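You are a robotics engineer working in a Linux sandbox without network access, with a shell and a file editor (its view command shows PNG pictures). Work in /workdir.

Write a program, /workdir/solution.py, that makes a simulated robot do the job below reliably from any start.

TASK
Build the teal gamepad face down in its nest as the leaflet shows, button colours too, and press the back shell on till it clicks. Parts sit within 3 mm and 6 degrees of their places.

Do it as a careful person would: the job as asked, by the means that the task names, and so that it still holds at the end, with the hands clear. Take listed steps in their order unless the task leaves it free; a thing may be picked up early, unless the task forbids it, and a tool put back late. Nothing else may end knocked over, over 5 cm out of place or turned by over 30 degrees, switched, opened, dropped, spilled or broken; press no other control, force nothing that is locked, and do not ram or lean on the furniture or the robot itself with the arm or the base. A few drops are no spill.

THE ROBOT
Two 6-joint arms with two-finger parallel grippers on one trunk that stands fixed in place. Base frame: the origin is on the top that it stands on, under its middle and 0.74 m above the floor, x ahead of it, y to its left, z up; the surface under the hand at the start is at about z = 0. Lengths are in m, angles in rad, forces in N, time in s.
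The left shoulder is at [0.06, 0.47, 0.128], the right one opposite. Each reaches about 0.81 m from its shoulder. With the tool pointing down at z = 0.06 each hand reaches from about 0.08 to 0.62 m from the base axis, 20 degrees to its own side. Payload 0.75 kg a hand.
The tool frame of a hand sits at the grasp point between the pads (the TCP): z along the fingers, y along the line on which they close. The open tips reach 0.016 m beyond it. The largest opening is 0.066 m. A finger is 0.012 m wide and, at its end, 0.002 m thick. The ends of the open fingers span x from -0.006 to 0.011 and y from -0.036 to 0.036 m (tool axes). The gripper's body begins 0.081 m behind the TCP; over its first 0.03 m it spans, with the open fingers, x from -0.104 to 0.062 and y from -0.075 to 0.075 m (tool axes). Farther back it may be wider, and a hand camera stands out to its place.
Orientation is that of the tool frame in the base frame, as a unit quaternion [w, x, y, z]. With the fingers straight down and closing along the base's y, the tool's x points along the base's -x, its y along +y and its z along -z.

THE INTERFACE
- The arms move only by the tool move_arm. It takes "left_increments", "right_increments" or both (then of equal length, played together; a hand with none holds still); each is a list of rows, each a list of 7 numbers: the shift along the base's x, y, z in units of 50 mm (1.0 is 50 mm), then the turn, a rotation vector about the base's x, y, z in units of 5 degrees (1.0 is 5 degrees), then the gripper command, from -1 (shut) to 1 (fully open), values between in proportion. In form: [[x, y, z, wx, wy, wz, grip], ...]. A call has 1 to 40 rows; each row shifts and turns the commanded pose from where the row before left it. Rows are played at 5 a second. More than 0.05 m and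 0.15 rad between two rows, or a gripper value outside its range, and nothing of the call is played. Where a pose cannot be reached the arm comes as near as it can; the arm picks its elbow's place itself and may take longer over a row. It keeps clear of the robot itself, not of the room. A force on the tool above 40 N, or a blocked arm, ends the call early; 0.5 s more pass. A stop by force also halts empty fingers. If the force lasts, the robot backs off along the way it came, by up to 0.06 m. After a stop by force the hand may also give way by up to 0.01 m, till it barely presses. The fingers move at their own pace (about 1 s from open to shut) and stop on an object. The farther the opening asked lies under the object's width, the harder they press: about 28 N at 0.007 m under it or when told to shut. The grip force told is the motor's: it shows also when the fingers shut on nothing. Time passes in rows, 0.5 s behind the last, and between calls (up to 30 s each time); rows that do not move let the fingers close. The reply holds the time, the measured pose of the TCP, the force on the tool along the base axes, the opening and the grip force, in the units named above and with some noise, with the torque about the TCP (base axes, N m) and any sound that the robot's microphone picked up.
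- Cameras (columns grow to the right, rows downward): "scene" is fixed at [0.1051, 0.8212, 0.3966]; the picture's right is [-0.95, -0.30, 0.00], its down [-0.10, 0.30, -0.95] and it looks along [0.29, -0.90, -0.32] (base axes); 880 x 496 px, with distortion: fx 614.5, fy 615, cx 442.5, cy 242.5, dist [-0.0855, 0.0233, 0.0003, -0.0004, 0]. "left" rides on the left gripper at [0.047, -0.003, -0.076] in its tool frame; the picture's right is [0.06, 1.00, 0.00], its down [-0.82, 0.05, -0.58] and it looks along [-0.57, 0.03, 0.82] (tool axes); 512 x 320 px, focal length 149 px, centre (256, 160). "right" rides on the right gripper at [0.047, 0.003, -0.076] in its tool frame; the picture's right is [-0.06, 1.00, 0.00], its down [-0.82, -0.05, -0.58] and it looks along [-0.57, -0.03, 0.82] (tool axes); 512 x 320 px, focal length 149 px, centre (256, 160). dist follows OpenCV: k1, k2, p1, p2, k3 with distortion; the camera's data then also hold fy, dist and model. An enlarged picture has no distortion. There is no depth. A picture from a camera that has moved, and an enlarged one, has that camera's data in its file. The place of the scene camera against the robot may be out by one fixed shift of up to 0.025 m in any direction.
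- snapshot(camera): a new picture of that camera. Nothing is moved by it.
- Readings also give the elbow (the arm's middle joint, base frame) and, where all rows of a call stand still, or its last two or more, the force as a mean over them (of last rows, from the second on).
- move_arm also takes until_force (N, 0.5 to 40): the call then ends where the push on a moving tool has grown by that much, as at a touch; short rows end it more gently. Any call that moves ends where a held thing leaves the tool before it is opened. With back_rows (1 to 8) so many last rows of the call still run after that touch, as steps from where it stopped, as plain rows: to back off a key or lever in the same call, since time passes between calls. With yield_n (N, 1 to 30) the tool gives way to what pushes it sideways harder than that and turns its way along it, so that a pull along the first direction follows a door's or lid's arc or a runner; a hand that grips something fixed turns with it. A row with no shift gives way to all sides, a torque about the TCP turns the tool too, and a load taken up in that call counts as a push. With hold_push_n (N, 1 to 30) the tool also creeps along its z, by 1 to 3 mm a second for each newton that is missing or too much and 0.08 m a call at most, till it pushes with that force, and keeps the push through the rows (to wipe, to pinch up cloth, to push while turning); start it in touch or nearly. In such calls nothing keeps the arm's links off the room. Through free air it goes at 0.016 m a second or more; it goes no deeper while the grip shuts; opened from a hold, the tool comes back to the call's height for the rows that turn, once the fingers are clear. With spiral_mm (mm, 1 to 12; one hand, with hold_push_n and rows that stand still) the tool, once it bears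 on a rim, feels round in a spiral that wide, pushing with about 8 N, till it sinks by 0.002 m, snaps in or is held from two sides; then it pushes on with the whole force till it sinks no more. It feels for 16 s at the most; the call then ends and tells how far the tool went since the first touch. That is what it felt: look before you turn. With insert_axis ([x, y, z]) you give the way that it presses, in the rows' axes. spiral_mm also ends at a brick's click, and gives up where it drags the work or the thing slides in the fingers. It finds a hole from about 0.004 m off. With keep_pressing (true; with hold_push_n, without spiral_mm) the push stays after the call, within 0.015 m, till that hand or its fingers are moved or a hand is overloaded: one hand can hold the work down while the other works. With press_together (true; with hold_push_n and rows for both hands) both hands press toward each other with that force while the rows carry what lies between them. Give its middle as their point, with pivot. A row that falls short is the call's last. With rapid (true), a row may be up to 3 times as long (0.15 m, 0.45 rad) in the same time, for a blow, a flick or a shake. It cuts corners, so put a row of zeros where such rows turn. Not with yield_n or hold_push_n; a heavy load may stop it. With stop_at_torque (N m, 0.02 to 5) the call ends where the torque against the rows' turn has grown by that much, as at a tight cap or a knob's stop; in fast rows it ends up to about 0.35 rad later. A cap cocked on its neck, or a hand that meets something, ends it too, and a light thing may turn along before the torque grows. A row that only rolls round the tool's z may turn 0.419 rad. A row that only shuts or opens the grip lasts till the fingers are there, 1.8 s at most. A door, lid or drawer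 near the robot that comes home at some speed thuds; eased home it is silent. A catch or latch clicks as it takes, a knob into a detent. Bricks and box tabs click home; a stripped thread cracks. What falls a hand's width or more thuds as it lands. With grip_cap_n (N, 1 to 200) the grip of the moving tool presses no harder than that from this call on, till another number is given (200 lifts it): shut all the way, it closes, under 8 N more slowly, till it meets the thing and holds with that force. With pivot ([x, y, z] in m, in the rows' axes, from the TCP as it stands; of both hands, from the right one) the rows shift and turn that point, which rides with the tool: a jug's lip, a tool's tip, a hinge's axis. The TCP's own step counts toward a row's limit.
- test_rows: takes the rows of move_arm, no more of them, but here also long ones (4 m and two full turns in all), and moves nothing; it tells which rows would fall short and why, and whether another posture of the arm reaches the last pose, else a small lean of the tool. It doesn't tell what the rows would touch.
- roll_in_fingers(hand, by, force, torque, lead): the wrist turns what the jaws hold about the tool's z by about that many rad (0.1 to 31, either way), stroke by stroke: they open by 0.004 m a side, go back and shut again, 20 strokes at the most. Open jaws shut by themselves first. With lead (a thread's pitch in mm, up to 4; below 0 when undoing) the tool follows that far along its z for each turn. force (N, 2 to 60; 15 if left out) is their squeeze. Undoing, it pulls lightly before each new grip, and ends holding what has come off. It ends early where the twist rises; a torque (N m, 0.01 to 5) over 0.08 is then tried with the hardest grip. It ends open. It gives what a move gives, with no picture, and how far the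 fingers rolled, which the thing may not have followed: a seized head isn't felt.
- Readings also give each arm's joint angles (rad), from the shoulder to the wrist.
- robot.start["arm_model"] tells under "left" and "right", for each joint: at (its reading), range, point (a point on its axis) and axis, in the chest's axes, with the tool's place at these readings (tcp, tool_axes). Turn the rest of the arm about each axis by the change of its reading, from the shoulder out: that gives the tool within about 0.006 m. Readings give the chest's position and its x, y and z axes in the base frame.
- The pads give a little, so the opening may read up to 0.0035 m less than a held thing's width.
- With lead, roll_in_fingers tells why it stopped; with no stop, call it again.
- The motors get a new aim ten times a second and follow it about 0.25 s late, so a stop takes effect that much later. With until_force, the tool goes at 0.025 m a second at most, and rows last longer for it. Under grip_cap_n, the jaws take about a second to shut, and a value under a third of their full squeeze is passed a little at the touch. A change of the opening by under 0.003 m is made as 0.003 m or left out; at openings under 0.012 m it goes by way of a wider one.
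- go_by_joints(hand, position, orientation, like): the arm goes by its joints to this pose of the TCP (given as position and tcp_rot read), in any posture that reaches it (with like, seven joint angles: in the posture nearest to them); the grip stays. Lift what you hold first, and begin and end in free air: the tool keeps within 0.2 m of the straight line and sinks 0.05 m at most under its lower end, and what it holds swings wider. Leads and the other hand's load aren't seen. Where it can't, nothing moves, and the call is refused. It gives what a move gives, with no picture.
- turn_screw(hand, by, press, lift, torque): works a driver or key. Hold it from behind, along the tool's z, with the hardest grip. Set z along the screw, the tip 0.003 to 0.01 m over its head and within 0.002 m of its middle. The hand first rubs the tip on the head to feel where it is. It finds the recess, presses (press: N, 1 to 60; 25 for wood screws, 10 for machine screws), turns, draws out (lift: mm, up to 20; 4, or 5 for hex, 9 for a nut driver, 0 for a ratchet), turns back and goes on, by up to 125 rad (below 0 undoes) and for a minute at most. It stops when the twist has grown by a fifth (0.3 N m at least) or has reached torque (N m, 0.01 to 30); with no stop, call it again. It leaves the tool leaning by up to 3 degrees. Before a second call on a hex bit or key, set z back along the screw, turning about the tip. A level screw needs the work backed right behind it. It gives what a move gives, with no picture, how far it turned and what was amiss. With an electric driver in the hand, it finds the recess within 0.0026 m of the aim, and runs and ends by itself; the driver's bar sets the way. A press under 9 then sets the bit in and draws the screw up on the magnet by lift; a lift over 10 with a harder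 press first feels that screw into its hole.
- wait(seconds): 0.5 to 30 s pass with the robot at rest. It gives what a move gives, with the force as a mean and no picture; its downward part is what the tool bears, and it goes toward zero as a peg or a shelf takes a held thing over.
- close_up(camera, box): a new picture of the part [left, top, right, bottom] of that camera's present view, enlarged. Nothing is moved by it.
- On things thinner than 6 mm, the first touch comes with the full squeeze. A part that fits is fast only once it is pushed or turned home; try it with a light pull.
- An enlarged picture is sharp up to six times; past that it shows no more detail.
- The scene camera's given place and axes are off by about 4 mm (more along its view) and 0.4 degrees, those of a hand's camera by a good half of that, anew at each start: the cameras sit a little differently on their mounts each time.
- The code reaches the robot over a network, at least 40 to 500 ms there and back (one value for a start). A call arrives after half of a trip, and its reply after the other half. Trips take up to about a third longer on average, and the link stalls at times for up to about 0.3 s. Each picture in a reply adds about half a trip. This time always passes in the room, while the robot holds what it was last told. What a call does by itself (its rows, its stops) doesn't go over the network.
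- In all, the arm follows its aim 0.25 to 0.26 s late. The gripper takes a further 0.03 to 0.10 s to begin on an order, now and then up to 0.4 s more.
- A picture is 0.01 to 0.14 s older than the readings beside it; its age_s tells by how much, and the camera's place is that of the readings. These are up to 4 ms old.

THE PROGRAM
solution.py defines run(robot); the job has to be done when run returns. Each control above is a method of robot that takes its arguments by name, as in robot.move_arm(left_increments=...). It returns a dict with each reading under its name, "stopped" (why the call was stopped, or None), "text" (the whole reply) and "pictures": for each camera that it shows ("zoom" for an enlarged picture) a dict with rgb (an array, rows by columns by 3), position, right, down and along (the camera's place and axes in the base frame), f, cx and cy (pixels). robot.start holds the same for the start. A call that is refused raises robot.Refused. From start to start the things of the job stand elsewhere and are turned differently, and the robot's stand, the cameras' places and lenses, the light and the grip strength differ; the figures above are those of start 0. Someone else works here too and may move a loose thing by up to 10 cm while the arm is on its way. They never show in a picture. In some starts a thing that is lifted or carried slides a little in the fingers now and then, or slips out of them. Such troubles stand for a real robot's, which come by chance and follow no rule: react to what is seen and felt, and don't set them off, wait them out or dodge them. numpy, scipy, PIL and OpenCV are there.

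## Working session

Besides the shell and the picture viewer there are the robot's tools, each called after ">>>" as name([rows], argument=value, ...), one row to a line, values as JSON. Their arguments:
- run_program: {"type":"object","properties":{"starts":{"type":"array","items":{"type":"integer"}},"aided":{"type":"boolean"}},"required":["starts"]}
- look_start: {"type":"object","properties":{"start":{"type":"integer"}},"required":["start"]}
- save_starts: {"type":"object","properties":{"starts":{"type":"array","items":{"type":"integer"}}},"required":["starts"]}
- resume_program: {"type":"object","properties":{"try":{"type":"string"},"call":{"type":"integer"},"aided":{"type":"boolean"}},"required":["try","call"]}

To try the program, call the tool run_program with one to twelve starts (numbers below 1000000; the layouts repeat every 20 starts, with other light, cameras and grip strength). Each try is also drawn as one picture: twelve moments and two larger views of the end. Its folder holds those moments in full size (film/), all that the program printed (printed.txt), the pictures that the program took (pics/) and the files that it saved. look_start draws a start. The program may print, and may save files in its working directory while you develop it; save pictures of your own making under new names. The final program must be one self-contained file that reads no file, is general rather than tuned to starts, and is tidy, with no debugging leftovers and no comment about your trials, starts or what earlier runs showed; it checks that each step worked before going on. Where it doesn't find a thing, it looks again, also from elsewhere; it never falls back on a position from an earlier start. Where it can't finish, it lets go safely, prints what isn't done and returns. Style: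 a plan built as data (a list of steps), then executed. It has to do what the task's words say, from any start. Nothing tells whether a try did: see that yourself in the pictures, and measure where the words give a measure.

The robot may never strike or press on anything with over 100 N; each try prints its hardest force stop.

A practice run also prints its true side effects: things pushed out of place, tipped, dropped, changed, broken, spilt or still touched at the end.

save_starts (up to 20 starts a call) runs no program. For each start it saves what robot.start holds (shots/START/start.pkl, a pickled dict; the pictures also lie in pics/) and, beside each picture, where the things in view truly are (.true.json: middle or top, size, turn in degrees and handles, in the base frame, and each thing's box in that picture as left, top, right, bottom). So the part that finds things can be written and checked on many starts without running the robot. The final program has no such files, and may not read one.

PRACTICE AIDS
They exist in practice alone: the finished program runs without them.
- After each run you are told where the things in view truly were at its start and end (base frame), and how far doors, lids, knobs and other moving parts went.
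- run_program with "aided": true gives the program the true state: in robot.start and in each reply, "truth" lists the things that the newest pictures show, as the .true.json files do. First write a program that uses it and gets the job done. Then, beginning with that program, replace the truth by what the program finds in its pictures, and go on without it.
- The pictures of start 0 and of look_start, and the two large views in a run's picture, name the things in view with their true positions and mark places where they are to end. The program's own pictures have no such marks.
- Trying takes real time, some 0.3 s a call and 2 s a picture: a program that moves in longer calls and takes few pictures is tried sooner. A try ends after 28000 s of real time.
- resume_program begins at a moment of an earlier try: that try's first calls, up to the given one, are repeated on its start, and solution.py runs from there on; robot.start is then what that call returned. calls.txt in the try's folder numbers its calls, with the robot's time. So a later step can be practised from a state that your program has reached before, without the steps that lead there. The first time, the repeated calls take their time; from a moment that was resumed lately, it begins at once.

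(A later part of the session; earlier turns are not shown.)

```bash
cd /workdir; cat src/p3_vision.py
```

```text
# ------------------------------------------------------------------------------- vision

class View:
    """A picture with its camera's pose, and the things that may hide others in it."""

    def __init__(self, picture, camera, balance, fingers):
        self.rgb = picture["rgb"].astype(np.float32) * balance.astype(np.float32)
        self.f, self.centre = picture["f"], np.array([picture["cx"], picture["cy"]])
        self.size = np.array(self.rgb.shape[1::-1])
        self.camera = camera
        self.fingers = self.covers = fingers        # lists of (solids, pose)
        self.blurs = {}

    def among(self, things):
        """The same view, knowing of these things as well."""
        def shows(points):
            pixels = self.project(points)
            return (pixels.max(0) > 0).all() and (pixels.min(0) < self.size).all()

        view = copy(self)
        view.covers = self.fingers + [([s for s in solids if shows(apply(pose, s.points))], pose) for solids, pose in things]
        return view

    def project(self, points):
        local = apply(inv(self.camera), points)
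        return local[..., :2] / np.maximum(local[..., 2:], 1.0) * self.f + self.centre

    def scale_at(self, point):
        """Pixels per mm."""
        return self.f / max((point - self.camera[:3, 3]) @ self.camera[:3, 2], 1.0)

    def point_at(self, pixel, height):
        """Where the line of sight through a pixel meets a level plane."""
        ray = self.camera[:3, :3] @ np.r_[(np.asarray(pixel) - self.centre) / self.f, 1]
        return self.camera[:3, 3] + ray * (height - self.camera[2, 3]) / min(ray[2], -1e-3)

    def inside(self, pixels, margin=2):
        return ((pixels > margin) & (pixels < self.size - margin)).all(-1)

    def sample(self, pixels, blur=0, image=None):
        if image is None:
            if blur not in self.blurs:
                self.blurs[blur] = cv2.GaussianBlur(self.rgb, (0, 0), blur) if blur else self.rgb
            image = self.blurs[blur]
        at = (pixels - 0.5).astype(np.float32)
        return cv2.remap(image, at[..., 0], at[..., 1], cv2.INTER_LINEAR, borderMode=cv2.BORDER_REPLICATE)

    def blocked(self, points, things, near=0.0, far=1.0):
        """Which lines of sight meet one of the things between these fractions of the way."""
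        hit = np.zeros(len(points), bool)
        for solids, pose in things:
            eye = apply(inv(pose), self.camera[:3, 3])
            rays = apply(inv(pose), points) - eye
            for solid in solids:
                enter, leave = solid.span(eye, rays)
                hit |= (enter < leave) & (enter < far) & (leave > near)
        return hit

    def silhouette(self, solids, pose, shrink=1.0, corner=(0, 0), shape=None, whole=False):
        """A picture that is 1 where the coloured pieces (or all of them) show."""
        image = np.zeros(shape or self.rgb.shape[:2], np.uint8)
        points = [apply(pose, solid.points) for solid in solids]
        eye = self.camera[:3, 3]
        order = sorted(range(len(solids)), key=lambda k: -norm(points[k].mean(0) - eye))
        for k in order:
            pixels = np.clip(self.project(points[k]) / shrink - corner - 0.5, -4000, 4000)
            hull = cv2.convexHull(np.round(pixels * 8).astype(np.int32))
            cv2.fillConvexPoly(image, hull, int(whole or solids[k].coloured), shift=3)
        return image

    def covered(self):
        mask = np.zeros(self.rgb.shape[:2], np.uint8)
        for solids, pose in self.fingers:
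            mask |= self.silhouette(solids, pose, whole=True)
        return cv2.dilate(mask, np.ones((3, 3), np.uint8)) > 0

    def share(self, model, pose):
        """How much of a thing is in the picture and not hidden by others."""
        points = apply(pose, model.surface)
        return (self.inside(self.project(points)) & ~self.blocked(points, self.covers, far=0.99)).mean()

    def right_way_round(self, model, pose):
        """The pose, or its half turn if the bold print shows on the other side."""
        def ink(turned_pose):
            patch = self.sample(self.project(apply(turned_pose, model.bold_print))).mean(2) + 1
            return 1 - np.mean(patch / cv2.dilate(patch, np.ones((7, 7), np.uint8)))

        return pose if model.bold_print is None else max(pose @ turned(Z, [0, 180]), key=ink)

    def grain(self, blur):
        """For each pixel, the doubled direction of the edge there as a vector of length 0 to 1."""
        image = 16 * np.sqrt(cv2.GaussianBlur(self.rgb, (0, 0), blur))
        dx, dy = (cv2.Sobel(image, -1, *order, scale=blur / 8) for order in ((1, 0), (0, 1)))
        xx, yy, xy = ((a * b).sum(2) for a, b in ((dx, dx), (dy, dy), (dx, dy)))
        return np.dstack([xx - yy, 2 * xy]) * (~self.covered() / (xx + yy + 20))[..., None]

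    def likeness(self, model):
        """From -1 to 1 for each pixel: how much it looks like the model's colour."""
        rgb = cv2.GaussianBlur(self.rgb, (0, 0), 0.8)
        hue, saturation, value = cv2.split(cv2.cvtColor(rgb, cv2.COLOR_RGB2HSV))
        free = ~self.covered()
        if model.colour in ("dark", "light"):
            window = 5 * model.radius * self.scale_at(self.point_at(self.size / 2, 0))
            shrink = min(1, 21 / window)
            plain = np.where(free & (saturation < 0.3), value, np.median(value[free])).clip(0, 255).astype(np.uint8)
            ground = cv2.medianBlur(cv2.resize(plain, None, fx=shrink, fy=shrink, interpolation=cv2.INTER_AREA), 21)
            ratio = np.log((value + 5) / (cv2.resize(ground, tuple(self.size)) + 5.0))
            score = (-ratio - 0.25) / 0.2 if model.colour == "dark" else (ratio - 0.12) / 0.1
            score = np.minimum(score, (0.2 * value + 12 - saturation * value) / 5)
        else:
            middle, tolerance, least = model.colour
            score = np.minimum((tolerance - abs((hue - middle + 180) % 360 - 180)) / 4, (saturation - least) / 0.06)
            score = np.minimum(score, (saturation * value - 10) / 4)
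        return np.where(free, np.clip(score, -1, 1), 0).astype(np.float32)


def visible_edges(model, pose, view):
    """The model's edge samples that the view shows, and for each a direction across it."""
    edges = model.edges
    sight = apply(inv(pose), view.camera[:3, 3]) - edges["at"]
    upper, lower = ((edges[face] * sight).sum(1) > 0 for face in ("upper", "lower"))
    keep = np.where(edges["ridge"], upper | lower, upper != lower)
    keep &= upper | ((edges["upper"] * edges["lower"]).sum(1) > -0.99)
    edges, upper, sight = edges[keep], upper[keep], sight[keep]
    across = np.cross(edges["along"], np.where(upper[:, None], edges["upper"], -edges["lower"]))
    aside = unit(np.cross(edges["along"], sight))
    aside *= np.sign((aside * across).sum(1, keepdims=True))
    beside = apply(pose, edges["at"] + 0.3 * aside + 0.8 * unit(sight))
    keep = view.inside(view.project(beside), 3)
    keep &= ~view.blocked(beside, [(model.solids, pose)] + view.covers)
    keep &= ~view.blocked(apply(pose, edges["at"] - 0.5 * aside + 1.5 * unit(sight)), view.covers)
    if model.colour == "dark":
        behind = view.blocked(apply(pose, edges["at"] + aside), [(model.solids, pose)] + view.fingers, far=9)
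        keep &= ~(behind & edges["signed"])
    return edges[keep], aside[keep]


def match_edges(edges, aside, pose, view, reach):
    """For each edge sample: its normal in the picture, the edge found along it, and its strength."""
    pixels = view.project(apply(pose, edges["at"]))
    along = unit(view.project(apply(pose, edges["at"] + 0.1 * edges["along"])) - pixels)
    normal = np.c_[-along[:, 1], along[:, 0]]
    normal *= np.sign(((view.project(apply(pose, edges["at"] + 0.1 * aside)) - pixels) * normal).sum(1))[:, None]
    pace = max(0.5, reach / 10)
    offsets = np.arange(-np.ceil(reach / pace) - 3, np.ceil(reach / pace) + 4) * pace
    line = pixels[:, None] + normal[:, None] * offsets[:, None]
    profile = sum(view.sample(line + k * pace * along[:, None], int(pace)) for k in (-3, 0, 3)) / 3
    brightness = np.clip(profile.mean((1, 2)) / 90, 0.45, 1)
    profile = (profile * edges["key"][:, None]).sum(2) / brightness[:, None]
    fall = profile[:, :-4] - profile[:, 4:]
    fall = np.where(edges["signed"][:, None], fall, abs(fall))
    offsets = offsets[2:-2]
    peak = (fall[:, 1:-1] >= fall[:, :-2]) & (fall[:, 1:-1] > fall[:, 2:])
    merit = peak * np.sqrt(np.maximum(fall[:, 1:-1], 0)) * np.exp(-0.5 * (offsets[1:-1] / reach) ** 2)
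    best, rows = merit.argmax(1) + 1, np.arange(len(edges))
    before, top, after = (fall[rows, best + k] for k in (-1, 0, 1))
    offset = offsets[best] + pace * 0.5 * (before - after) / np.minimum(before - 2 * top + after, -1e-6)
    strength = np.clip((top - 3) / 9, 0, 1) * (merit.max(1) > 0)
    return normal, pixels + normal * np.clip(offset, -2 * reach, 2 * reach)[:, None], strength


FINE = (2.5, 1.5, 1, 0.6, 0.5)      # reaches of a fit that starts close


@dataclass
class Fit:
    pose: np.ndarray
    quality: float = 0.0    # the share of the edges in view that were found where the model has them
    count: int = 0          # edge samples in view
    score: float = 0.0      # the quality, together with how well the colour fits

    @property
    def found(self):
        return self.quality * self.count


def belief(pose, shift, turn, axes=np.eye(3)):
    """A prior on a pose: spreads in mm and degrees, along and about the given axes (columns)."""
    weights = np.zeros((6, 6))
    weights[:3, :3] = axes.T / np.broadcast_to(shift, 3)[:, None]
    weights[3:, 3:] = axes.T / np.radians(np.broadcast_to(turn, 3))[:, None]
    return pose, weights.T @ weights


def refine(model, pose, view, reaches, prior):
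    """Fit the model's edges to a view, looking as far (mm) as each reach says in turn."""
    expected, firmness = prior
    for reach in reaches:
        edges, aside = visible_edges(model, pose, view)
        if len(edges) < 8:
            return Fit(pose)
        scale = view.scale_at(apply(pose, model.middle))
        span = max(2.0, reach * scale)
        normal, target, strength = match_edges(edges, aside, pose, view, span)
        spread = max(0.5, span / 5)
        for _ in range(5):
            points = apply(pose, edges["at"])
            miss = ((target - view.project(points)) * normal).sum(1)
            local = apply(inv(view.camera), points)
            slope = np.c_[normal, -(normal * local[:, :2]).sum(1) / local[:, 2]] * view.f / local[:, 2:]
            slope = slope @ view.camera[:3, :3].T
            slope = np.c_[slope, np.cross(points - pose[:3, 3], slope)]
            weight = strength / (1 + (miss / spread) ** 2) / spread ** 2 * min(1, 60 / len(edges))
            pull = slope.T @ (weight * miss) - firmness @ gap(pose, expected)
            pose = moved(pose, np.linalg.solve(firmness + slope.T @ (slope * weight[:, None]), pull))
    found = np.minimum(1, 2 * strength) * (abs(miss) < max(0.8, 0.2 * scale))
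    return Fit(pose, found.mean(), len(edges))


def overlap(model, pose, view, likeness):
    """How well the model's colour shows where it should, and not around it; from 0 to 1."""
    shape = view.silhouette(model.solids, pose) > 0
    grow = max(3, int(4 * view.scale_at(apply(pose, model.middle))))
    around = (cv2.dilate(shape.astype(np.uint8), np.ones((2 * grow + 1,) * 2, np.uint8)) > 0) & ~shape
    inside, outside = ((region & (likeness > 0)).sum() / max(1, (region & (likeness != 0)).sum()) for region in (shape, around))
    return inside * (1 - outside)


def slide(model, poses, view, likeness, reach):
    """Slide each pose on its level, by up to `reach`, onto matching pixels; the best come first."""
    middle = np.mean([apply(pose, model.middle) for pose in poses], axis=0)
    scale = view.scale_at(middle)
    shrink = max(1.0, model.radius * scale / 32)
    small = cv2.resize(likeness, None, fx=1 / shrink, fy=1 / shrink, interpolation=cv2.INTER_AREA)
    play = int(reach * scale / shrink) + 1
    half = int(1.6 * model.radius * scale / shrink) + 2
    results = []
    for pose in poses:
        centre = apply(pose, model.middle)
        pixel = view.project(centre)
        corner = np.round(pixel / shrink) - half
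        shape = view.silhouette(model.solids, pose, shrink, corner, (2 * half, 2 * half)).astype(np.float32)
        window = cv2.warpAffine(small, np.c_[np.eye(2), play - corner], (2 * (half + play),) * 2,
                                flags=cv2.INTER_NEAREST, borderValue=-0.3)
        _, score, _, best = cv2.minMaxLoc(cv2.matchTemplate(window, shape, cv2.TM_CCORR))
        shift = view.point_at(pixel + (np.array(best) - play) * shrink, centre[2]) - centre
        results.append((score, pose_of(shift) @ pose))
    return [pose for _, pose in sorted(results, key=lambda result: -result[0])]


def snap(model, poses, view, grain, reach):
    """Slide each pose on its level, by up to `reach`, onto edges that run like its own; the best come first."""
    results = []
    for pose in poses:
        edges, _ = visible_edges(model, pose, view)
        edges = edges[::len(edges) // 100 + 1]
        shifts = grid(*[np.linspace(-reach, reach, 2 * int(min(14, reach / 0.6)) + 1)] * 2)
        at = apply(pose, edges["at"])
        x, y = unit(view.project(apply(pose, edges["at"] + 0.1 * edges["along"])) - view.project(at)).T
        if len(edges) >= 8:
            scores = (view.sample(view.project(at + shifts[:, None]), image=grain) * np.c_[y * y - x * x, -2 * x * y]).sum(2)
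            results.append((scores.mean(1).max(), pose_of(shifts[scores.mean(1).argmax()]) @ pose))
    return [pose for _, pose in sorted(results, key=lambda result: -result[0])]


def track(model, view, prior, reach, poses=None):
    """The best fit of a thing that should be within `reach` of the prior's pose, or of one of the poses."""
    expected = prior[0]
    grain = view.grain(max(1.0, 0.3 * view.scale_at(apply(expected, model.middle))))
    starts = [expected] + snap(model, [expected] if poses is None else poses, view, grain, reach)[:3]
    return max((refine(model, pose, view, FINE[1:], prior) for pose in starts), key=lambda fit: fit.quality)


def blobs(likeness):
    """The middles (pixels) and areas of the patches that match."""
    _, _, stats, middles = cv2.connectedComponentsWithStats((likeness > 0).astype(np.uint8))
    return [(middle + 0.5, area) for middle, area in zip(middles[1:], stats[1:, cv2.CC_STAT_AREA]) if area >= 12]


def detect(model, view, guesses_at, shift=(8, 8, 3), turn=(8, 8, 12)):
    """Fits of the model to the patches of its colour in a view, the best first.

    `guesses_at` gives, for a pixel, groups of poses in which the thing might lie there.
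    """
    scale = view.scale_at(view.point_at(view.size / 2, 0))
    closing = cv2.getStructuringElement(cv2.MORPH_ELLIPSE, (int(0.07 * model.radius * scale) * 2 + 1,) * 2)
    likeness = cv2.morphologyEx(view.likeness(model), cv2.MORPH_CLOSE, closing)
    grain = view.grain(max(1.0, 0.35 * scale))
    by_colour = 0.15 if model.colour == "dark" else 0.5      # shadows and gloss blur the shape of a dark thing
    fits = []
    for pixel, area in blobs(likeness):
        if not 0.05 < area / view.scale_at(view.point_at(pixel, 15)) ** 2 / model.area < 4:
            continue
        tried = []
        for handicap, poses in guesses_at(pixel):
            for group in halves(slide(model, poses, view, likeness, 0.6 * model.radius)):
                for reach in (0.25, 0.1):
                    group = slide(model, group[:max(3, len(group) // 2)], view, likeness, reach * model.radius)
                starts = [(group[0], [reach for reach in (6, 4, *FINE) if reach < model.radius / 4])]
                starts += [(pose, FINE if model.radius > 40 else FINE[2:])
                           for pose in snap(model, group[:3], view, grain, min(9, 0.6 * model.radius))[:1]]
                for pose, reaches in starts:
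                    fit = refine(model, pose, view, reaches, belief(pose, shift, turn))
                    strayed = max(0, abs(gap(fit.pose, pose)[2]) / shift[2] - 1.5)
                    fit.score = (1 - by_colour) * fit.quality + by_colour * overlap(model, fit.pose, view, likeness)
                    fit.score -= handicap + 0.05 * strayed
                    fit.score *= min(1, view.share(model, fit.pose) + 0.05 + model.radius / 200)
                    tried.append(fit)
        fits += sorted(tried, key=lambda fit: -fit.score)[:1]
    return sorted(fits, key=lambda fit: -fit.score)


def halves(poses):
    """The poses that head as the first one does, and those that head the other way."""
    groups = [[pose for pose in poses if (pose[:3, 0] @ poses[0][:3, 0] > 0) == alike] for alike in (True, False)]
    return [group for group in groups if group]
```

```bash
cd /workdir; cat src/p4_arms.py
```

```text
# --------------------------------------------------------------------------------- arms

JOINTS = [0, 1, 3, 4, 5, 6]         # the arm's six among the seven that are read
TIP = pose_of((4, 0, 15))           # the hand's frame in the tool's
DOWN = turned(Y, 180)
WIDEST = 66.0
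LEAST_ELBOW = 0.52                  # rad; a straighter arm is hard to steer
MOST_WAIST = 1.29                   # rad; farther round, the arm would meet the robot's body
MOST_OUTBOARD = 45.0                # mm by which the elbow may stand out beside its shoulder, where a wall may be
FRICTION = np.array([2.4, 19, 6.5, 1.5, 3, 1.5]) / 1000     # rad by which a moving joint trails its aim
DROOP = np.array([0, 20, 8, 0, -2, 0]) / 1000               # rad by which a joint left to itself sags
TOUCH, FIRM_TOUCH, HARDEST_PRESS = 7.5, 12.0, 33.0          # N, as read


def hand_pose(place, azimuth, lean):
    """Fingers down, turned about the vertical and leaning about their closing line (degrees)."""
    return pose_of(place) @ turned(Z, azimuth) @ DOWN @ turned(Y, lean)


class Chain:
    """Kinematics of a six-joint arm whose last three axes meet; takes stacks as well."""

    def __init__(self, model, chest):
        self.at, self.limits = (np.array(model[key])[JOINTS] for key in ("at", "range"))
        self.points = np.array(model["point"])[JOINTS] * 1000 + chest
        self.axes = unit(np.array(model["axis"])[JOINTS])
        self.rest = pose_from_axes(model["tool_axes"], np.array(model["tcp"]) * 1000 + chest) @ TIP
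        self.shoulder = self.points[1]

    def turn(self, joint, by):
        return pose_of(turn=np.asarray(by)[..., None] * self.axes[joint])[..., :3, :3]

    def forward(self, angles):
        pose = self.rest
        for k in reversed(range(6)):
            spin = pose_of(self.points[k], (angles[..., k] - self.at[k])[..., None] * self.axes[k])
            pose = spin @ pose_of(-self.points[k]) @ pose
        return pose

    def inverse(self, pose):
        """Joint angles with the elbow up; a pose out of reach gets a straight elbow."""
        axes, motion = self.axes, pose @ inv(self.rest)
        elbow, wrist = self.points[[2, 4]]
        upper, fore = elbow - self.shoulder, wrist - elbow
        target = motion[..., :3, :3] @ wrist + motion[..., :3, 3] - self.shoulder

        def hinge(joint, first, second, cosine):
            now = angle_about(axes[joint], first, second)
            return np.sign(now) * np.arccos(np.clip(cosine, -1, 1)) - now

        waist = angle_about(axes[0], upper + fore, target)
        cosine = ((target ** 2).sum(-1) - upper @ upper - fore @ fore) / (2 * norm(upper) * norm(fore))
        bend = hinge(2, upper, fore, cosine)
        in_plane = (self.turn(0, -waist) @ target[..., None])[..., 0]
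        lift = angle_about(axes[1], upper + self.turn(2, bend) @ fore, in_plane)
        rest = self.turn(2, -bend) @ self.turn(1, -lift) @ self.turn(0, -waist) @ motion[..., :3, :3]
        pitch = hinge(4, axes[3], axes[5], rest @ axes[5] @ axes[3])
        roll = angle_about(axes[3], self.turn(4, pitch) @ axes[5], rest @ axes[5])
        spin = angle_about(axes[5], axes[4], self.turn(4, -pitch) @ self.turn(3, -roll) @ rest @ axes[4])
        angles = np.stack([waist, lift, bend, roll, pitch, spin], -1) + self.at
        return (angles + np.pi) % (2 * np.pi) - np.pi

    def outboard(self, angles):
        """How far the elbow stands out beside the shoulder."""
        upper = self.turn(1, angles[..., 1] - self.at[1]) @ (self.points[2] - self.shoulder)
        return (self.turn(0, angles[..., 0] - self.at[0])[..., 1, :] * upper).sum(-1) * np.sign(self.shoulder[1])

    def allows(self, angles):
        inside = ((angles > self.limits[:, 0] + 0.1) & (angles < self.limits[:, 1] - 0.1)).all(-1)
        inside &= (angles[..., 0] < MOST_WAIST) & (angles[..., 2] > LEAST_ELBOW) & (angles[..., 4] > 0.35)
        return inside & (self.outboard(angles) < MOST_OUTBOARD)


def camera_pose(picture):
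    return pose_from_axes([picture[key] for key in ("right", "down", "along")], np.array(picture["position"]) * 1000)


class Arm:
    """One arm with its gripper and camera. Poses are true poses of the hand's frame."""

    def __init__(self, robot, side):
        self.robot, self.side = robot, side
        start = robot.start
        self.chain = Chain(start["arm_model"][side], np.array(start["chest position"]) * 1000)
        self.sign = np.sign(self.chain.shoulder[1])
        self.offsets = np.zeros(6)                  # true joint angles less the read ones
        self.way = np.zeros(6)                      # the sense in which each joint moved last
        self.grip = WIDEST
        self.load = None                            # the transfer that is under way
        self.clicked = False                        # whether a click has been heard
        self.read(start)
        self.aim = self.angles - DROOP
        self.picture = start["pictures"][side]
        self.told_mounts = [inv(self.chain.forward(self.angles)) @ camera_pose(self.picture)]
        self.mount = self.told_mounts[0]
        self.balance = np.ones(3)

    def read(self, reply):
        self.reply = reply
        tool = self.chain.forward(np.array(reply[f"{self.side}_joint angles"])[JOINTS]) @ inv(TIP)
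        tool[:3, 3] = np.array(reply[f"{self.side}_position"]) * 1000
        self.angles = self.solve(tool @ TIP)
        self.opening = reply[f"{self.side}_gripper_width"] * 1000
        self.push = reply[f"{self.side}_wrist_force"][2]
        self.clicked |= any(sound in str(reply.get("heard")) for sound in ("snap", "click"))

    def solve(self, poses):
        """Joint angles for the poses, with the rounding in the arm's model taken out."""
        first = self.chain.inverse(poses)
        return 2 * first - self.chain.inverse(self.chain.forward(first))

    @property
    def pose(self):
        return self.chain.forward(self.angles + self.offsets)

    def reaches(self, poses):
        return self.chain.allows(self.chain.inverse(poses) - self.offsets)

    def within_reach(self, poses):
        """The poses, each shifted as far as the elbow and the waist need."""
        poses = np.array(poses)
        for _ in range(60):
            angles = self.chain.inverse(poses) - self.offsets
            far, behind = angles[..., 2:3] < LEAST_ELBOW - 0.04, angles[..., :1] > MOST_WAIST + 0.02
            cramped = self.chain.outboard(angles)[..., None] > MOST_OUTBOARD + 5
            if not (far | behind | cramped).any():
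                break
            inward = unit((self.chain.shoulder - poses[..., :3, 3]) * (X + Y))
            poses[..., :3, 3] += 3 * (far * inward + (behind | cramped) * X)
        return poses

    def play(self, aims, rests=1):
        """Send the motors' aims through these joint angles, and stay at the last for some rows."""
        tools = self.chain.forward(np.array([self.aim, *aims])) @ inv(TIP)
        grip = float(np.clip(2 * self.grip / WIDEST - 1, -1, 1))
        rows = []
        for before, after in zip(tools, tools[1:]):
            step = gap(after, before)
            count = int(max(norm(step[:3]) / 48, norm(step[3:]) / 0.145)) + 1
            rows += [(np.r_[step[:3] / 50, np.degrees(step[3:]) / 5] / count).tolist() + [grip]] * count
        rows += [[0.0] * 6 + [grip]] * rests
        for first in range(0, len(rows), 40):
            self.read(self.robot.move_arm(**{f"{self.side}_increments": rows[first:first + 40]}))
            if self.reply["stopped"]:
                self.aim, self.way = self.angles - DROOP, np.zeros(6)
                raise Trouble(f"the {self.side} arm was {self.reply['stopped'].split(';')[0]}")
        self.aim = aims[-1] if len(aims) else self.aim

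    def follow(self, path):
        """Move through the poses, leading each joint by its friction."""
        aims, aim, last = [], self.aim, self.angles
        for angles in self.solve(np.array(path)) - self.offsets:
            step = np.where(abs(angles - last) > 0.0004, angles - last, 0)
            way = np.where(step != 0, np.sign(step), self.way)
            slack = FRICTION * (way - self.way)
            if not aims and abs(slack).max() > 0.015:
                aims += [aim + slack / 2, aim + slack]
            aim, last, self.way = aim + step + slack, last + step, way
            aims.append(aim)
        self.play(aims)

    def line(self, start, goal, pace):
        """Poses on a straight way, about `pace` apart; the wrist turns within its limits."""
        ends = self.chain.inverse(np.array([start, goal]))
        turn = max(abs(ends[1] - ends[0])[3:].max(), norm(gap(goal, start)[3:]))
        count = int(max(norm(goal[:3, 3] - start[:3, 3]), 280 * turn) / pace) + 1
        share = np.linspace(0, 1, count + 1)[1:, None]
        poses = self.chain.forward(ends[0] + share * (ends[1] - ends[0]))
        poses[:, :3, 3] = start[:3, 3] + share * (goal[:3, 3] - start[:3, 3])
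        return self.within_reach(poses)

    def slide_to(self, goal, pace=8):
        self.follow(self.line(self.pose, goal, pace))

    def descend(self, goal, entry=0.0):
        """Sink onto a pose, or until something bears the hand; gives the height that is left.

        Down to `entry` above the pose the steps get ever shorter, and each makes up for the last
        one's error; below, the hand goes straight down and lets itself be guided. The joints keep
        their sense of motion throughout, so their friction does little harm.
        """
        lead, lag = self.aim - self.angles, 0
        for _ in range(30):
            error = gap(self.pose, goal)
            height, aside = error[2], max(norm(error[:2]), np.degrees(norm(error[3:])) / 2)
            if height < 0.7 or lag > (4.5 if self.push > TOUCH else 14) or self.push > FIRM_TOUCH:
                break
            free = height - entry
            if free > 0.7:
                wanted = entry + (0 if free < 2.6 else min(free - 1.5, (0.75 if aside > 2.5 else 0.45) * free))
                kept = 0.35 * error * [1, 1, 0, 1, 1, 1] * (aside < 1)
                self.slide_to(raised(moved(goal, kept), wanted), 5)
            else:
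                wanted = height - np.clip(height + 0.3, 1.5, 3.5)
                self.slide_to(raised(self.pose, wanted - height), 5)
            left = gap(self.pose, goal)[2]
            if height - left > 0.5 * (height - wanted) and self.push < TOUCH:
                lead, lag = self.aim - self.angles, 0
            else:
                lag += left - wanted
        height = gap(self.pose, goal)[2]
        if lag > 2 or self.push > TOUCH:
            self.play([self.angles + lead])
        return height

    def press(self):
        """From a touch, press straight down ever harder until it clicks, and ease off again."""
        start, lead = self.pose, self.aim - self.angles
        for _ in range(25):
            home = self.clicked
            if self.push > HARDEST_PRESS or gap(start, self.pose)[2] > 10:
                break
            self.slide_to(raised(self.pose, -4 if self.push < 25 else -2.5), 5)
            if home:
                break
        self.play(np.linspace(self.aim, self.angles + lead, 7)[1:])

    def rise(self, height):
        goal = raised(self.pose, height)
        for _ in range(4):
            self.slide_to(raised(self.pose, gap(goal, self.pose)[2]), 6)
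            if gap(goal, self.pose)[2] < 0.35 * height:
                break

        """Open or shut the fingers and wait until they stand still."""
        self.grip = opening
        for _ in range(4):
            before = self.opening
            self.play([], rests=2)
            if abs(self.opening - before) < 0.5 or abs(self.opening - opening) < 0.7:
                break

    def holds(self, width):
        return -4.5 < self.opening - width < 2.5

    def preview(self, hand, picture=None):
        """The view from a pose of the hand; without a picture it tells only what would show where."""
        fingers = [(fingers_model(round(self.opening)).solids, hand)]
        return View(picture or self.picture, hand @ self.mount, self.balance, fingers)

    def look(self, points):
        """A new view, enlarged around the points."""
        whole = self.preview(self.pose)
        pixels = np.clip(whole.project(points), 0, whole.size)
        low, high = pixels.min(0), pixels.max(0)
        half = np.clip(((high - low) / whole.size).max(), 1 / 6, 1) * whole.size / 2
        middle = np.clip((low + high) / 2, half, whole.size - half)
        box = np.r_[middle - half, middle + half].tolist()
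        picture = self.robot.close_up(camera=self.side, box=box)["pictures"]["zoom"]
        self.told_mounts.append(inv(self.chain.forward(self.angles)) @ camera_pose(picture))
        told = np.median(self.told_mounts, 0)
        self.angles = self.solve(camera_pose(picture) @ inv(pose_from_axes(told[:3, :3].T, told[:3, 3])))
        return self.preview(self.pose, picture)
```

```bash
cd /workdir; cat src/p5_planning.py
```

```text
# ----------------------------------------------------------------------------- planning

@lru_cache(None)
def hand_points(opening):
    """Points on the fingers, and on the underside of the rest of the hand."""
    backs = (0, 1, 2, 3.5, 5, 7, 9, 12, 15, 19, 24, 30, 37, 45)
    rings = np.concatenate([finger_points(opening, side, backs) for side in (1, -1)])
    fingers = [rings + share * (np.roll(rings, 1, 1) - rings) for share in np.arange(6) / 6]
    span = opening / 2 + 62
    body = [grid(np.linspace(-29, 15, 4), np.linspace(-span, span, 15), -48),
            grid(np.linspace(-45, 60, 9), np.linspace(-85, 85, 14), -94),
            grid(np.linspace(-122, -45, 7), np.linspace(-45, 45, 8), -112),
            grid(np.linspace(38, 60, 3), np.linspace(-20, 20, 4), -86),
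            np.c_[circle(55, corners=12), np.full(12, -200)]]
    return np.reshape(fingers, (-1, 3)), np.vstack(body)


class Terrain:
    """The height of everything on the bench, on a 1 mm grid, also widened by each margin."""
    CORNER, SHAPE, WIDEST_MARGIN = np.array([-80, -620]), (880, 1240), 12

    def __init__(self, things, layer=0):
        heights = np.full(self.SHAPE, layer, np.float32)
        for solids, pose in things:
            back = inv(pose)
            for solid in solids:
                cells = self.cells(apply(pose, solid.points))
                rows, columns = np.mgrid[tuple(map(slice, cells.min(0), cells.max(0) + 1))]
                above = np.stack([rows + self.CORNER[0], columns + self.CORNER[1], 0 * rows + 1000], -1)
                enter, leave = solid.span(apply(back, above), -back[:3, 2])
                heights[rows, columns] = np.maximum(heights[rows, columns], np.where(enter < leave, 1000 - enter, 0))
        self.maps = [heights]
        for margin in range(self.WIDEST_MARGIN):
            shape = cv2.MORPH_CROSS if margin % 2 else cv2.MORPH_RECT
            self.maps.append(cv2.dilate(self.maps[-1], cv2.getStructuringElement(shape, (3, 3))))

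    def cells(self, points):
        return np.clip(np.round(points[..., :2] - self.CORNER), 0, np.array(self.SHAPE) - 1).astype(int)

    def height(self, points, margin=0):
        cells = self.cells(points)
        return self.maps[margin][cells[..., 0], cells[..., 1]]

    def room(self, poses, points, headroom):
        """For each pose, the margin by which its points clear everything; -1 if they don't."""
        placed = points @ poses[..., :3, :3].swapaxes(-1, -2) + poses[..., None, :3, 3]
        cells = self.cells(placed)
        flat = cells[..., 0] * self.SHAPE[1] + cells[..., 1]
        return sum((placed[..., 2] > heights.take(flat) + min(margin, headroom) * 0.5).all(-1)
                   for margin, heights in enumerate(self.maps)) - 1

    def clearance(self, hands, opening):
        fingers, body = hand_points(round(opening))
        return np.minimum(self.room(hands, fingers, 1), 2 * self.room(hands, body, 12) - 12)


def free_room(arm, hands, terrain):
    """For each pose, the margin by which the hand and its load stay clear."""
    opening = max(arm.grip, arm.opening)
    points = [hand_points(round(opening))[0], hand_points(round(arm.opening))[0]]
    if arm.load:
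        points.append(apply(arm.load.held, arm.load.part.model.surface))
    return np.minimum(terrain.clearance(hands, opening), terrain.room(hands, np.vstack(points), 12))


def choose_route(arm, goal, terrain):
    """Poses between which straight ways take the hand up, across and down to the goal.

    Where the trunk is in the way, the crossing is made farther ahead.
    """
    start, options = arm.pose, []
    for ahead, height in product((0, 70), (0, 55, 65, 80, 100, 130, 165, 200)):
        first, last = (raised(end, max(0, height - end[2, 3])) for end in (start, goal))
        tops = arm.within_reach(pose_of(np.outer((0, ahead, ahead, 0), X)) @ [first, first, last, last])
        rooms = free_room(arm, np.concatenate([arm.line(*ends, 6) for ends in zip(tops, tops[1:])]), terrain)
        options.append((rooms, tops))
        if rooms.min() >= 10:
            break
    rooms, tops = max(options, key=lambda option: option[0].min() + option[0].mean() / 20)
    if rooms.min() < min(2, rooms[0], rooms[-1]):
        raise Trouble(f"no free way for the {arm.side} hand")
    stops = [start]
    for stop in (*tops, goal):
        if norm(gap(stop, stops[-1]) * [1, 1, 1, 99, 99, 99]) > 1:
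            stops.append(stop)
    return stops


def choose_viewpoint(arm, point, distance, slant, bearing, terrain):
    """A pose from which the camera sees the point from this far, and its cost.

    The line of sight should be `slant` degrees off the vertical and, if given, run along `bearing`.
    """
    azimuth, lean, aside = (a.ravel() for a in np.meshgrid(np.arange(-180, 180, 15), np.arange(-50, 31, 5), (6, 13, 20)))
    hands = hand_pose((0, 0, 0), azimuth, lean)
    sights = -(hands @ turned(Y, -aside))[:, :3, 2]
    hands[:, :3, 3] = point + distance * sights - hands[:, :3, :3] @ arm.mount[:3, 3]
    angles = arm.chain.inverse(hands) - arm.offsets
    if bearing is None:
        astray = abs(aside - lean - slant)
    else:
        astray = np.degrees(np.arccos(np.clip(sights @ (turned(Z, bearing) @ turned(Y, -slant))[:3, 2], -1, 1)))
    cost = astray / 12 + abs(aside - 13) / 20 + abs(lean) / 60
    cost += (abs(angles - arm.angles) * [1, 1, 0.5, 0.4, 0.4, 0.4]).sum(1)
    line = point + sights[:, None] * np.arange(16, 90, 4)[:, None]
    cost += 3 * (line[..., 2] < terrain.height(line, 4)).any(1)
    usable = np.flatnonzero(arm.chain.allows(angles) & (hands[:, 2, 3] > 52))
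    usable = usable[terrain.clearance(hands[usable], WIDEST) >= 10]
    if not len(usable):
        return None, np.inf
    best = usable[cost[usable].argmin()]
    return hands[best], cost[best]


def fit_arms(arms, sightings, shell):
    """Find each arm's joint offsets from views of the front shell; gives the shell's pose.

    A sighting is an arm, its read joint angles and the shell's pose as its camera saw it.
    """
    floor = pose_of(FLOOR * Z)
    spreads = np.r_[0.25, 0.25, 0.5, np.radians([0.25, 0.25, 0.1])]
    expected = np.r_[300, 300, 0.2, np.tile([0.02] * 6 + [0.004] * 3, len(arms))]

    def unpack(values):
        own = values[3:].reshape(-1, 9)
        return (moved(shell, np.r_[values[:2], 0, 0, 0, values[2]]),
                {arm: (mine[:6], pose_of(turn=mine[6:]) @ arm.mount) for arm, mine in zip(arms, own)})

    def misses(values):
        place, settings = unpack(values)
        seen = [arm.chain.forward(angles + settings[arm][0]) @ settings[arm][1] @ pose for arm, angles, pose in sightings]
        return np.concatenate([gap(pose @ floor, place @ floor) / spreads for pose in seen] + [values / expected])

    place, settings = unpack(least_squares(misses, 0 * expected, x_scale=expected, loss="soft_l1", f_scale=3).x)
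    for arm in arms:
        arm.offsets, arm.mount = settings[arm]
    return place


@dataclass
class Grip:
    """A way to take a part: across `width`, with the fingertips `depth` past `place` in the part's frame.

    Without a depth, the lower corner of the fingertips comes level with `place`.
    """
    width: float
    place: tuple
    leans: tuple                # against the part's own axis: from, at best, to
    azimuths: tuple = None      # None for a round part
    depth: float = None
    handicap: float = 0.0


@dataclass(eq=False)
class Part:
    name: str
    model: Model
    grips: list
    rests: list                 # (handicap, turns) in which it may be found lying
    ways: int                   # in how many ways round it fits its seat
    entry: float                # how far above its seat it first meets the shell
    release: float = 0.0        # how far above its seat it is let go
    seat: np.ndarray = None     # in the front shell's frame
    stand: np.ndarray = None    # where it can be set down, if it doesn't stand on a flat top
    lifted: Model = None        # its looks in the hand, if they differ
    pose: np.ndarray = None     # None while it isn't known, or in a hand
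    score: float = 0.0          # how well it was seen there
    last_place: np.ndarray = None
    seated: bool = False
    stopovers: int = 0          # how often it has been set down to be taken anew

    def lose(self, place):
        self.pose, self.score, self.last_place = None, 0.0, place

    def seats(self, shell):
        return shell @ self.seat @ turned(Z, np.arange(self.ways) * 360 / self.ways)


def lying(tilt, headings=(0,), spins=(0,)):
    return np.array([turned(Z, heading) @ turned(Y, tilt) @ turned(Z, spin) for heading in headings for spin in spins])


def gamepad_parts():
    """The loose parts by name; the buttons get their seats from the leaflet."""
    def every(step, end=360):
        return range(0, end, step)

    def across(widths, place, lean):
        return [Grip(width, place, (-lean, 0, lean), azimuths) for width, azimuths in zip(widths, ((90, 270), (0, 180)))]

    button_grips = [Grip(14, (0, 0, 11), (-120, 10, 120), depth=2.5), Grip(14, (0, 0, 10), (-20, 0, 20), handicap=4),
                    Grip(10.6, (0, 0, 4), (120, 180, 240), depth=2)]
    button_rests = [(0, lying(0)), (0.03, lying(79, every(15))), (0.05, lying(180))]
    parts = [Part(f"{colour} button", button_model(colour), button_grips, button_rests, 24, STEM_LENGTH, 5)
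             for colour in BUTTON_COLOURS]
    cross_grips = [Grip(30, (0, 0, 11), (-45, -15, -15), depth=2.5), Grip(30, (0, 0, 10), (-20, -15, -10), handicap=4)]
    parts.append(Part("cross", cross_model(False), cross_grips, [(0, lying(0))], 4, STEM_LENGTH, 3.5,
                      pose_of((*CROSS_HOLE, FLOOR - STEM_LENGTH)), lifted=cross_model(True)))
    pad, motor = pad_model(), motor_model()
    motor_rests = [(0, lying(0, every(15)))] + [(0.03, lying(90, [heading], every(45))) for heading in every(30)]
    for side, centre, cup in zip(("left", "right"), (CLUSTER, CROSS_HOLE), CUPS):
        parts.append(Part(f"{side} pad", pad, [Grip(35, (0, 0, 0.3), (-35, 5, 35))],
                          [(0, lying(0))], 24, 4.5, 0.5, pose_of((*centre, FLOOR + 4))))
        parts.append(Part(f"{side} motor", motor, [Grip(22, (0, 0, 12), (-120, 5, 120), depth=2.5)],
                          motor_rests, 1, 6, 0.5, pose_of((*cup, FLOOR))))
    parts.append(Part("main board", main_board_model(), across((34.6, 54.6), (-4, 0, 2.3), 60),
                      [(0, lying(0, every(6))), (0, lying(42, every(8))), (0, lying(53, every(8)))], 1, 7.5, 0,
                      pose_of((-6, 0, PCB_SEAT)), pose_of((80, -185, STAND_TOP))))
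    parts.append(Part("battery", battery_model(), across((30, 50), (0, 0, 4.6), 45),
                      [(0, lying(0, every(6, 180)))], 1, 4, 0, pose_of((-10, 0, PCB_SEAT + PCB_THICK))))
    parts.append(Part("back shell", back_shell_model(), across((58.3,), (-5, 0, 1.5), 40),
                      [(0, lying(0, every(6)))], 1, TAB_TOP - LID_SEAT, 0, pose_of(LID_SEAT * Z)))
    return {part.name: part for part in parts}


def level(pose):
    """The pose on the bench's top that has the same place and heading."""
    return pose_of(pose[:3, 3] * (X + Y)) @ turned(Z, heading_of(pose[:3, 0]))


def resting(model, poses, places):
    """The poses, shifted so that the model's middle is over each place and its lowest point level with it."""
    poses = np.array(np.broadcast_arrays(poses, pose_of(places))[0])
    turns = poses[..., :3, :3]
    poses[..., :3, 3] = places - (turns @ model.middle) * (X + Y)
    poses[..., 2, 3] -= (turns[..., 2, :] @ model.points.T).min(-1)
    return poses


@dataclass
class Hold:
    """A planned grasp of a part by an arm."""
    arm: Arm
    grasp: np.ndarray           # the hand in the part's frame
    width: float
    opening: float              # of the fingers, while they come down around the part
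    cost: float = 0.0


@dataclass
class Transfer:
    """One carry of a part, to its seat or to a stopover on the bench."""
    part: Part
    hold: Hold = None
    target: np.ndarray = None   # where the part is let go
    cost: float = np.inf
    final: bool = False
    held: np.ndarray = None     # the part in the hand's frame, as last measured


def clears_bench(hands):
    """Whether the gripper's body stays off a flat top; it bulges more on the side away from its camera."""
    return (hands[..., 2, 2] < -0.54) & (hands[..., 2, 0] < 0.65)


def strain(arm, hands):
    """How awkward poses of the hand are for the arm; infinite where it cannot work."""
    angles = arm.chain.inverse(hands) - arm.offsets
    lean = 180 - tilt_of(hands)
    cost = (lean / 32) ** 2 + 20 * hands[..., 2, 1] ** 2 + 5 * np.maximum(0, 0.95 - angles[..., 2]) + abs(angles[..., 5]) / 4
    return np.where(arm.chain.allows(angles) & arm.reaches(raised(hands, 30)) & clears_bench(hands), cost, np.inf)


def tightness(clearance):
    return np.where(clearance < 0, np.inf, 5 / (1 + np.maximum(clearance, 0)) ** 1.3)


def grasps_of(grip, pose, step=1):
    """The hand's poses in the frame of a part that lies in this pose, and their costs."""
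    least, best, most = grip.leans
    azimuths = grip.azimuths or heading_of(pose[2, :3]) * (tilt_of(pose) > 20) + np.arange(0, 360, 15 * step)
    azimuth, lean = (a.ravel() for a in np.meshgrid(azimuths, np.arange(least, most + 1, 5 * step)))
    grasps = hand_pose(grip.place, azimuth, lean)
    if grip.depth is None:
        grasps[:, 2, 3] += 4.6 * abs(grasps[:, 2, 0])
    else:
        grasps = grasps @ pose_of(grip.depth * Z)
    return grasps, grip.handicap + np.minimum(((lean - best) / 28) ** 2, 4)


def holds_on(part, arm, terrain):
    """The ways in which this arm can take the part where it lies."""
    holds = []
    for grip in part.grips:
        grasps, costs = grasps_of(grip, part.pose)
        costs = costs + strain(arm, part.pose @ grasps)
        grasps, costs = grasps[costs < 20], costs[costs < 20]
        if len(grasps):
            openings = np.minimum(grip.width + np.array([12, 8, 5]), WIDEST)
            extra = np.array([tightness(terrain.clearance(part.pose @ grasps, opening)) + 0.5 * k
                              for k, opening in enumerate(openings)])
            holds += [Hold(arm, grasp, grip.width, openings[k], cost)
                      for cost, grasp, k in zip(costs + extra.min(0), grasps, extra.argmin(0)) if cost < np.inf]
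    return holds


def best_transfer(part, holds, targets_for, terrain):
    """The cheapest pair of a hold and a target; `targets_for` gives a grasp's targets and their costs."""
    best = Transfer(part)
    for hold in sorted(holds, key=lambda hold: hold.cost):
        targets, costs = targets_for(hold.grasp)
        if hold.cost + np.min(costs, initial=np.inf) >= best.cost:
            continue
        hands = targets @ hold.grasp
        costs = hold.cost + costs + strain(hold.arm, hands)
        order = [k for k in np.argsort(costs)[:30] if costs[k] < best.cost]
        if order:
            costs = costs[order] + tightness(terrain.clearance(hands[order], min(hold.width + 5, WIDEST)))
            if costs.min() < best.cost:
                best = Transfer(part, hold, targets[order[costs.argmin()]], costs.min())
    return best


def seating_cost(grasp):
    """A part is set in less surely by a hand that leans far."""
    return (np.maximum(0, 180 - tilt_of(grasp) - 20) / 8) ** 2


def onward_costs(part, arms, starts, seats, terrain):
    """What it would cost to take the part from each start to its seat, or else to stand it up elsewhere."""
    costs = np.full(len(starts), 30.0)
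    for arm, grip in product(arms, part.grips):
        grasps, own = grasps_of(grip, starts[0], 1 if grip.azimuths else 2)
        usable = clears_bench(grasps) & clears_bench(starts[0] @ grasps)
        grasps, own = grasps[usable], own[usable]
        if len(grasps):
            hands = seats[::max(1, len(seats) // 12), None] @ grasps
            at_seat = np.minimum(strain(arm, hands) + seating_cost(grasps), 12)
            at_seat[at_seat < 12] += tightness(terrain.clearance(hands[at_seat < 12], min(grip.width + 5, WIDEST)))
            own = own + np.minimum(at_seat.min(0), 12)
            good = np.argsort(own)[:48]
            totals = strain(arm, starts[:, None] @ grasps[good]) + own[good]
            best = good[totals.argmin(1)]
            costs = np.minimum(costs, totals.min(1) + tightness(terrain.clearance(starts @ grasps[best], min(grip.width + 8, WIDEST))))
    return costs


def stopovers(part, arms, bench, terrain):
    """For best_transfer: the ways to set a part down where either arm can take it anew."""
    places = bench.free_places(part.model.radius, terrain)
    far = np.max([np.linalg.norm(places - arm.chain.shoulder, axis=1) for arm in arms], axis=0)
    places = places[np.argsort(far + 3 * np.maximum(0, 200 - places[:, 0]))[:42:3]]

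    def spread(pose, step):
        return resting(part.model, turned(Z, np.arange(0, 360, step)) @ pose, places[:, None]).reshape(-1, 4, 4)

    groups = [spread(bench.shell, 15) if part.stand is None else bench.shell @ part.stand @ turned(Z, [0, 180])]
    if part.pose is not None and tilt_of(part.pose) > 30:
        groups.append(spread(part.pose, 30))
    seats = raised(part.seats(bench.shell), part.release)
    costs = np.concatenate([onward_costs(part, arms, group, seats, terrain) + extra for group, extra in zip(groups, (0, 12))])

    def targets_for(grasp):
        """Besides those, the part can go under an upright hand, or on its side if it is upside down."""
        turns = [DOWN @ inv(grasp)] if grasp[2, 2] < 0.5 else turned(grasp[:3, 1], [90, -90])
        anyhow = np.concatenate([spread(turn, 45) for turn in turns])
        return np.concatenate([*groups, anyhow]), np.r_[costs, np.full(len(anyhow), 41.0)]

    return targets_for


def plan_transfer(part, holds, arms, bench):
    """The part's next carry: straight to its seat, unless a stopover is much cheaper."""
    terrain, reluctance = bench.terrain(without=part), 2.5 + 4 * part.stopovers
    seats = raised(part.seats(bench.shell), part.release)
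    best = best_transfer(part, holds, lambda grasp: (seats, seating_cost(grasp)), terrain)
    best.final = True
    if best.cost > reluctance + 2:
        relay = best_transfer(part, holds, stopovers(part, arms, bench, terrain), terrain)
        best = relay if relay.cost + reluctance < best.cost else best
    if best.hold is None:
        raise Trouble(f"neither hand can take the {part.name} on from where it is")
    return best


def plan_set_down(load, arms, bench):
    """Where to let go of a part as it is held now, from as little height as can be."""
    terrain = bench.terrain()
    hold = replace(load.hold, grasp=inv(load.held))
    targets, costs = stopovers(load.part, arms, bench, terrain)(hold.grasp)
    for drop in (0, 3, 8, 20):
        relay = best_transfer(load.part, [hold], lambda grasp: (raised(targets, drop), costs), terrain)
        if relay.hold is not None:
            return relay.target
    raise Trouble(f"there is no room to set the {load.part.name} down")
```

```bash
cd /workdir; cat src/p6_bench.py
```

```text
# -------------------------------------------------------------------------------- bench

SURE, DOUBTFUL = 0.7, 0.5       # scores of a fit


class Bench:
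    """What is known of the things on the bench, and how to find them in a view."""

    def __init__(self):
        self.shell_model, self.leaflet_model = front_shell_model(), leaflet_model()
        self.shell_fittings, self.board_fittings, self.stand = shell_fittings(), board_fittings(), leaflet_stand()
        self.pole = [prism(circle(60, corners=12), 0, 600)]
        self.shell = None           # the pose of the front shell and its work board
        self.leaflet = None
        self.parts = gamepad_parts()

    def things(self, without=None):
        """(solids, pose) of everything whose place is known."""
        things = [(self.pole, np.eye(4)), (self.shell_model.solids + self.shell_fittings + self.board_fittings, self.shell)]
        if self.leaflet is not None:
            things.append((self.stand, self.leaflet))
        return things + [self.body_of(part) for part in self.parts.values() if part is not without and part.pose is not None]

    def body_of(self, part):
        return part.model.solids, self.shell @ part.seat if part.seated else part.pose

    def nest(self):
        """The fixed things that stand high enough to hide a part."""
        tall = [solid for solid in self.board_fittings if solid.points[:, 2].max() > FLOOR]
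        return [(self.shell_model.solids + self.shell_fittings + tall, self.shell)]

    def terrain(self, without=None, layer=0):
        """The heights of the things; a layer stands for what may lie about unseen."""
        if self.shell is None:
            return Terrain([(self.pole + [prism(rectangle(400, 600, (400, 0)), 0, 90)], np.eye(4))])
        things = self.things(without)
        if self.leaflet is None:
            things.append(([Solid(np.vstack([grid((135, 400), (-350, 350)), grid((235, 400), (-350, 350), 270)]))], self.shell))
        return Terrain(things, layer)

    def ground(self, point):
        """The height of the flat top under a point."""
        tops = [solid for solid in self.board_fittings + self.shell_model.solids if solid.points[:, 2].max() <= FLOOR]
        spans = [solid.span(apply(inv(self.shell), point * (X + Y)), Z) for solid in tops]
        return max([0] + [leave for enter, leave in spans if enter < leave])

    def free_places(self, radius, terrain):
        """Points on flat tops that have room around them for a thing of this size."""
        places = grid(range(150, 460, 15), range(-300, 301, 15))
        disc = np.vstack([circle(r, corners=24) for r in np.linspace(0, radius + 2, 5)])
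        around = places[:, None, :2] + disc
        places[:, 2] = terrain.height(around).min(1)
        return places[(terrain.height(around, 12).max(1) < places[:, 2] + 0.5) & (places[:, 2] < BOARD_TOP + 1)]

    def spot_shell(self, view):
        """The best fit of the front shell anywhere in a view."""
        def guesses_at(pixel):
            return [(0, resting(self.shell_model, lying(0, range(0, 360, 6)), view.point_at(pixel, FLOOR) - 3 * Z))]

        return (detect(self.shell_model, view, guesses_at, (20, 20, 20), 5) or [Fit(np.eye(4))])[0]

    def closed(self):
        """Whether the back shell lies on the front shell and hides it."""
        lid = self.parts["back shell"].pose
        return lid is not None and norm(gap(lid, self.shell)[:2]) < 60

    def shell_view(self, view, load=()):
        """The view with all that may hide the front shell's edges."""
        seated = [self.body_of(part) for part in self.parts.values() if part.seated]
        return view.among([(self.shell_fittings, self.shell), *seated, *load])

    def part_view(self, view, part):
        """The view with all that may hide this part."""
        others = [other for other in self.parts.values() if other.pose is not None and other is not part]
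        return view.among(self.nest() + [self.body_of(other) for other in others if other.seated or other.model.radius > 50])

    def spot_leaflet(self, view):
        """The best fit of the leaflet in a view, standing behind the work board and facing it."""
        upright = self.shell @ LEAFLET_LEAN
        spot = apply(upright, self.leaflet_model.spot)

        def guesses_at(pixel):
            place = view.point_at(pixel, spot[2])
            return [(0, [pose_of(place - spot) @ upright])] if apply(inv(self.shell), place)[0] > 150 else []

        return (detect(self.leaflet_model, view, guesses_at, (15, 15, 3), (0.7, 1, 4)) or [Fit(np.eye(4))])[0]

    def read_colours(self, view):
        """Which colour the leaflet shows at each button hole; None if that can't be made out."""
        shifts = grid(np.arange(-12, 13), np.arange(-12, 13))
        seen = {}
        for colour in BUTTON_COLOURS:
            likeness = view.likeness(self.parts[f"{colour} button"].model)
            likeness = cv2.GaussianBlur(likeness, (0, 0), 1.5 * view.scale_at(apply(self.leaflet, DIAMOND)))
            for hole, spot in DIAMOND_SPOTS.items():
                pixels = view.project(apply(self.leaflet, DIAMOND + shifts + (*spot, 0)))
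                seen[hole, colour] = view.sample(pixels[None], image=likeness)[0]
        ranked = sorted((np.min([seen[pair] for pair in zip(DIAMOND_SPOTS, order)], axis=0).max(), order)
                        for order in permutations(BUTTON_COLOURS))
        (second, _), (best, order) = ranked[-2:]
        return dict(zip(DIAMOND_SPOTS, order)) if best > 0.2 and best > second + 0.5 else None

    def spot(self, part, view):
        """Fits of a part's model in a view, the best first."""
        model = part.model
        taken = [self.body_of(other) for other in self.parts.values() if other.seated and other.model is model]
        taken += [(self.stand, self.leaflet)] if self.leaflet is not None else []

        def grounds(pixel, height):
            """The heights on which the part might stand, if its coloured middle is that much above them."""
            for top in {self.ground(view.point_at(pixel, height + top)) for top in (BOARD_TOP, PEDESTAL_TOP, FLOOR)}:
                if abs(self.ground(view.point_at(pixel, height + top)) - top) < 7:
                    yield top
            seat = apply(self.shell @ part.seat, model.points[:, 2].min() * Z)
            for top in seat[2] + np.array([0, 0.5, 1]) * part.entry:
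                if norm((view.point_at(pixel, height + top) - seat)[:2]) < 8 + model.radius / 2:
                    yield top

        def guesses_at(pixel):
            place = view.point_at(pixel, BOARD_TOP + model.spot[2] - model.points[:, 2].min())
            if place[0] < 50 or abs(apply(inv(self.shell), place)[1]) > 420 or view.blocked(place[None], taken)[0]:
                return
            for handicap, turns in part.rests:
                poses = resting(model, turns, np.zeros(3))
                spots = poses[:, :3, :3] @ model.spot + poses[:, :3, 3]
                height = spots[:, 2].mean()
                for top in grounds(pixel, height):
                    yield handicap, pose_of((view.point_at(pixel, height + top) - spots) * (X + Y) + top * Z) @ poses

        view = self.part_view(view, part)
        return detect(model, view, guesses_at, (8, 8, max(3, model.radius / 8)))

    def kinds(self):
        """One loose part of each model."""
        return {part.model: part for part in self.parts.values() if not part.seated}.values()

    def identify(self, part, view):
        """The part's fit about where it is thought to be; it scores nothing if a rival fits there better."""
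        def best_near(candidate, place, reach):
            fits = [fit for fit in self.spot(candidate, view) if norm(apply(fit.pose, candidate.model.middle) - place) < reach]
            return (fits or [Fit(part.pose)])[0]

        model = part.model
        fit = best_near(part, apply(part.pose, model.middle), 15 + model.radius)
        rivals = [other for other in self.kinds() if other.model is not model and other.model.radius + model.radius < 36]
        if any(best_near(rival, apply(fit.pose, model.middle), 12).score > fit.score + 0.02 for rival in rivals):
            return Fit(part.pose)
        return replace(fit, pose=spun_like(fit.pose, part.pose) if part.lifted else view.right_way_round(model, fit.pose))

    def note(self, part, fit):
        """Take a fit as the place of the part or its twin, unless something was seen better."""
        middle = apply(fit.pose, part.model.middle)

        def covers(other):
            return norm(apply(other.pose, other.model.middle) - middle) < 0.6 * min(other.model.radius, 30)

        loose = [other for other in self.parts.values() if not other.seated]
        there = [other for other in loose if other.pose is not None and covers(other)]
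        twins = [other for other in loose if other.model is part.model]
        owner = min(twins, key=lambda twin: (twin not in there, twin.score))
        if all(fit.score > other.score for other in there + [owner]):
            for other in there:
                other.lose(middle)
            owner.pose, owner.score = fit.pose, fit.score

    def scan(self, view):
        """Note every loose part that the view shows."""
        for part in self.kinds():
            for fit in self.spot(part, view):
                if fit.score > DOUBTFUL:
                    self.note(part, fit)

    def sort_twins(self):
        """Of two like parts, let the one that lies farther left be the one for the left seat."""
        for part, twin in permutations(self.parts.values(), 2):
            if twin.model is part.model and part.pose is not None and twin.pose is not None:
                if (twin.pose[1, 3] - part.pose[1, 3]) * (part.seat[1, 3] - twin.seat[1, 3]) > 0:
                    (part.pose, part.score), (twin.pose, twin.score) = (twin.pose, twin.score), (part.pose, part.score)
```

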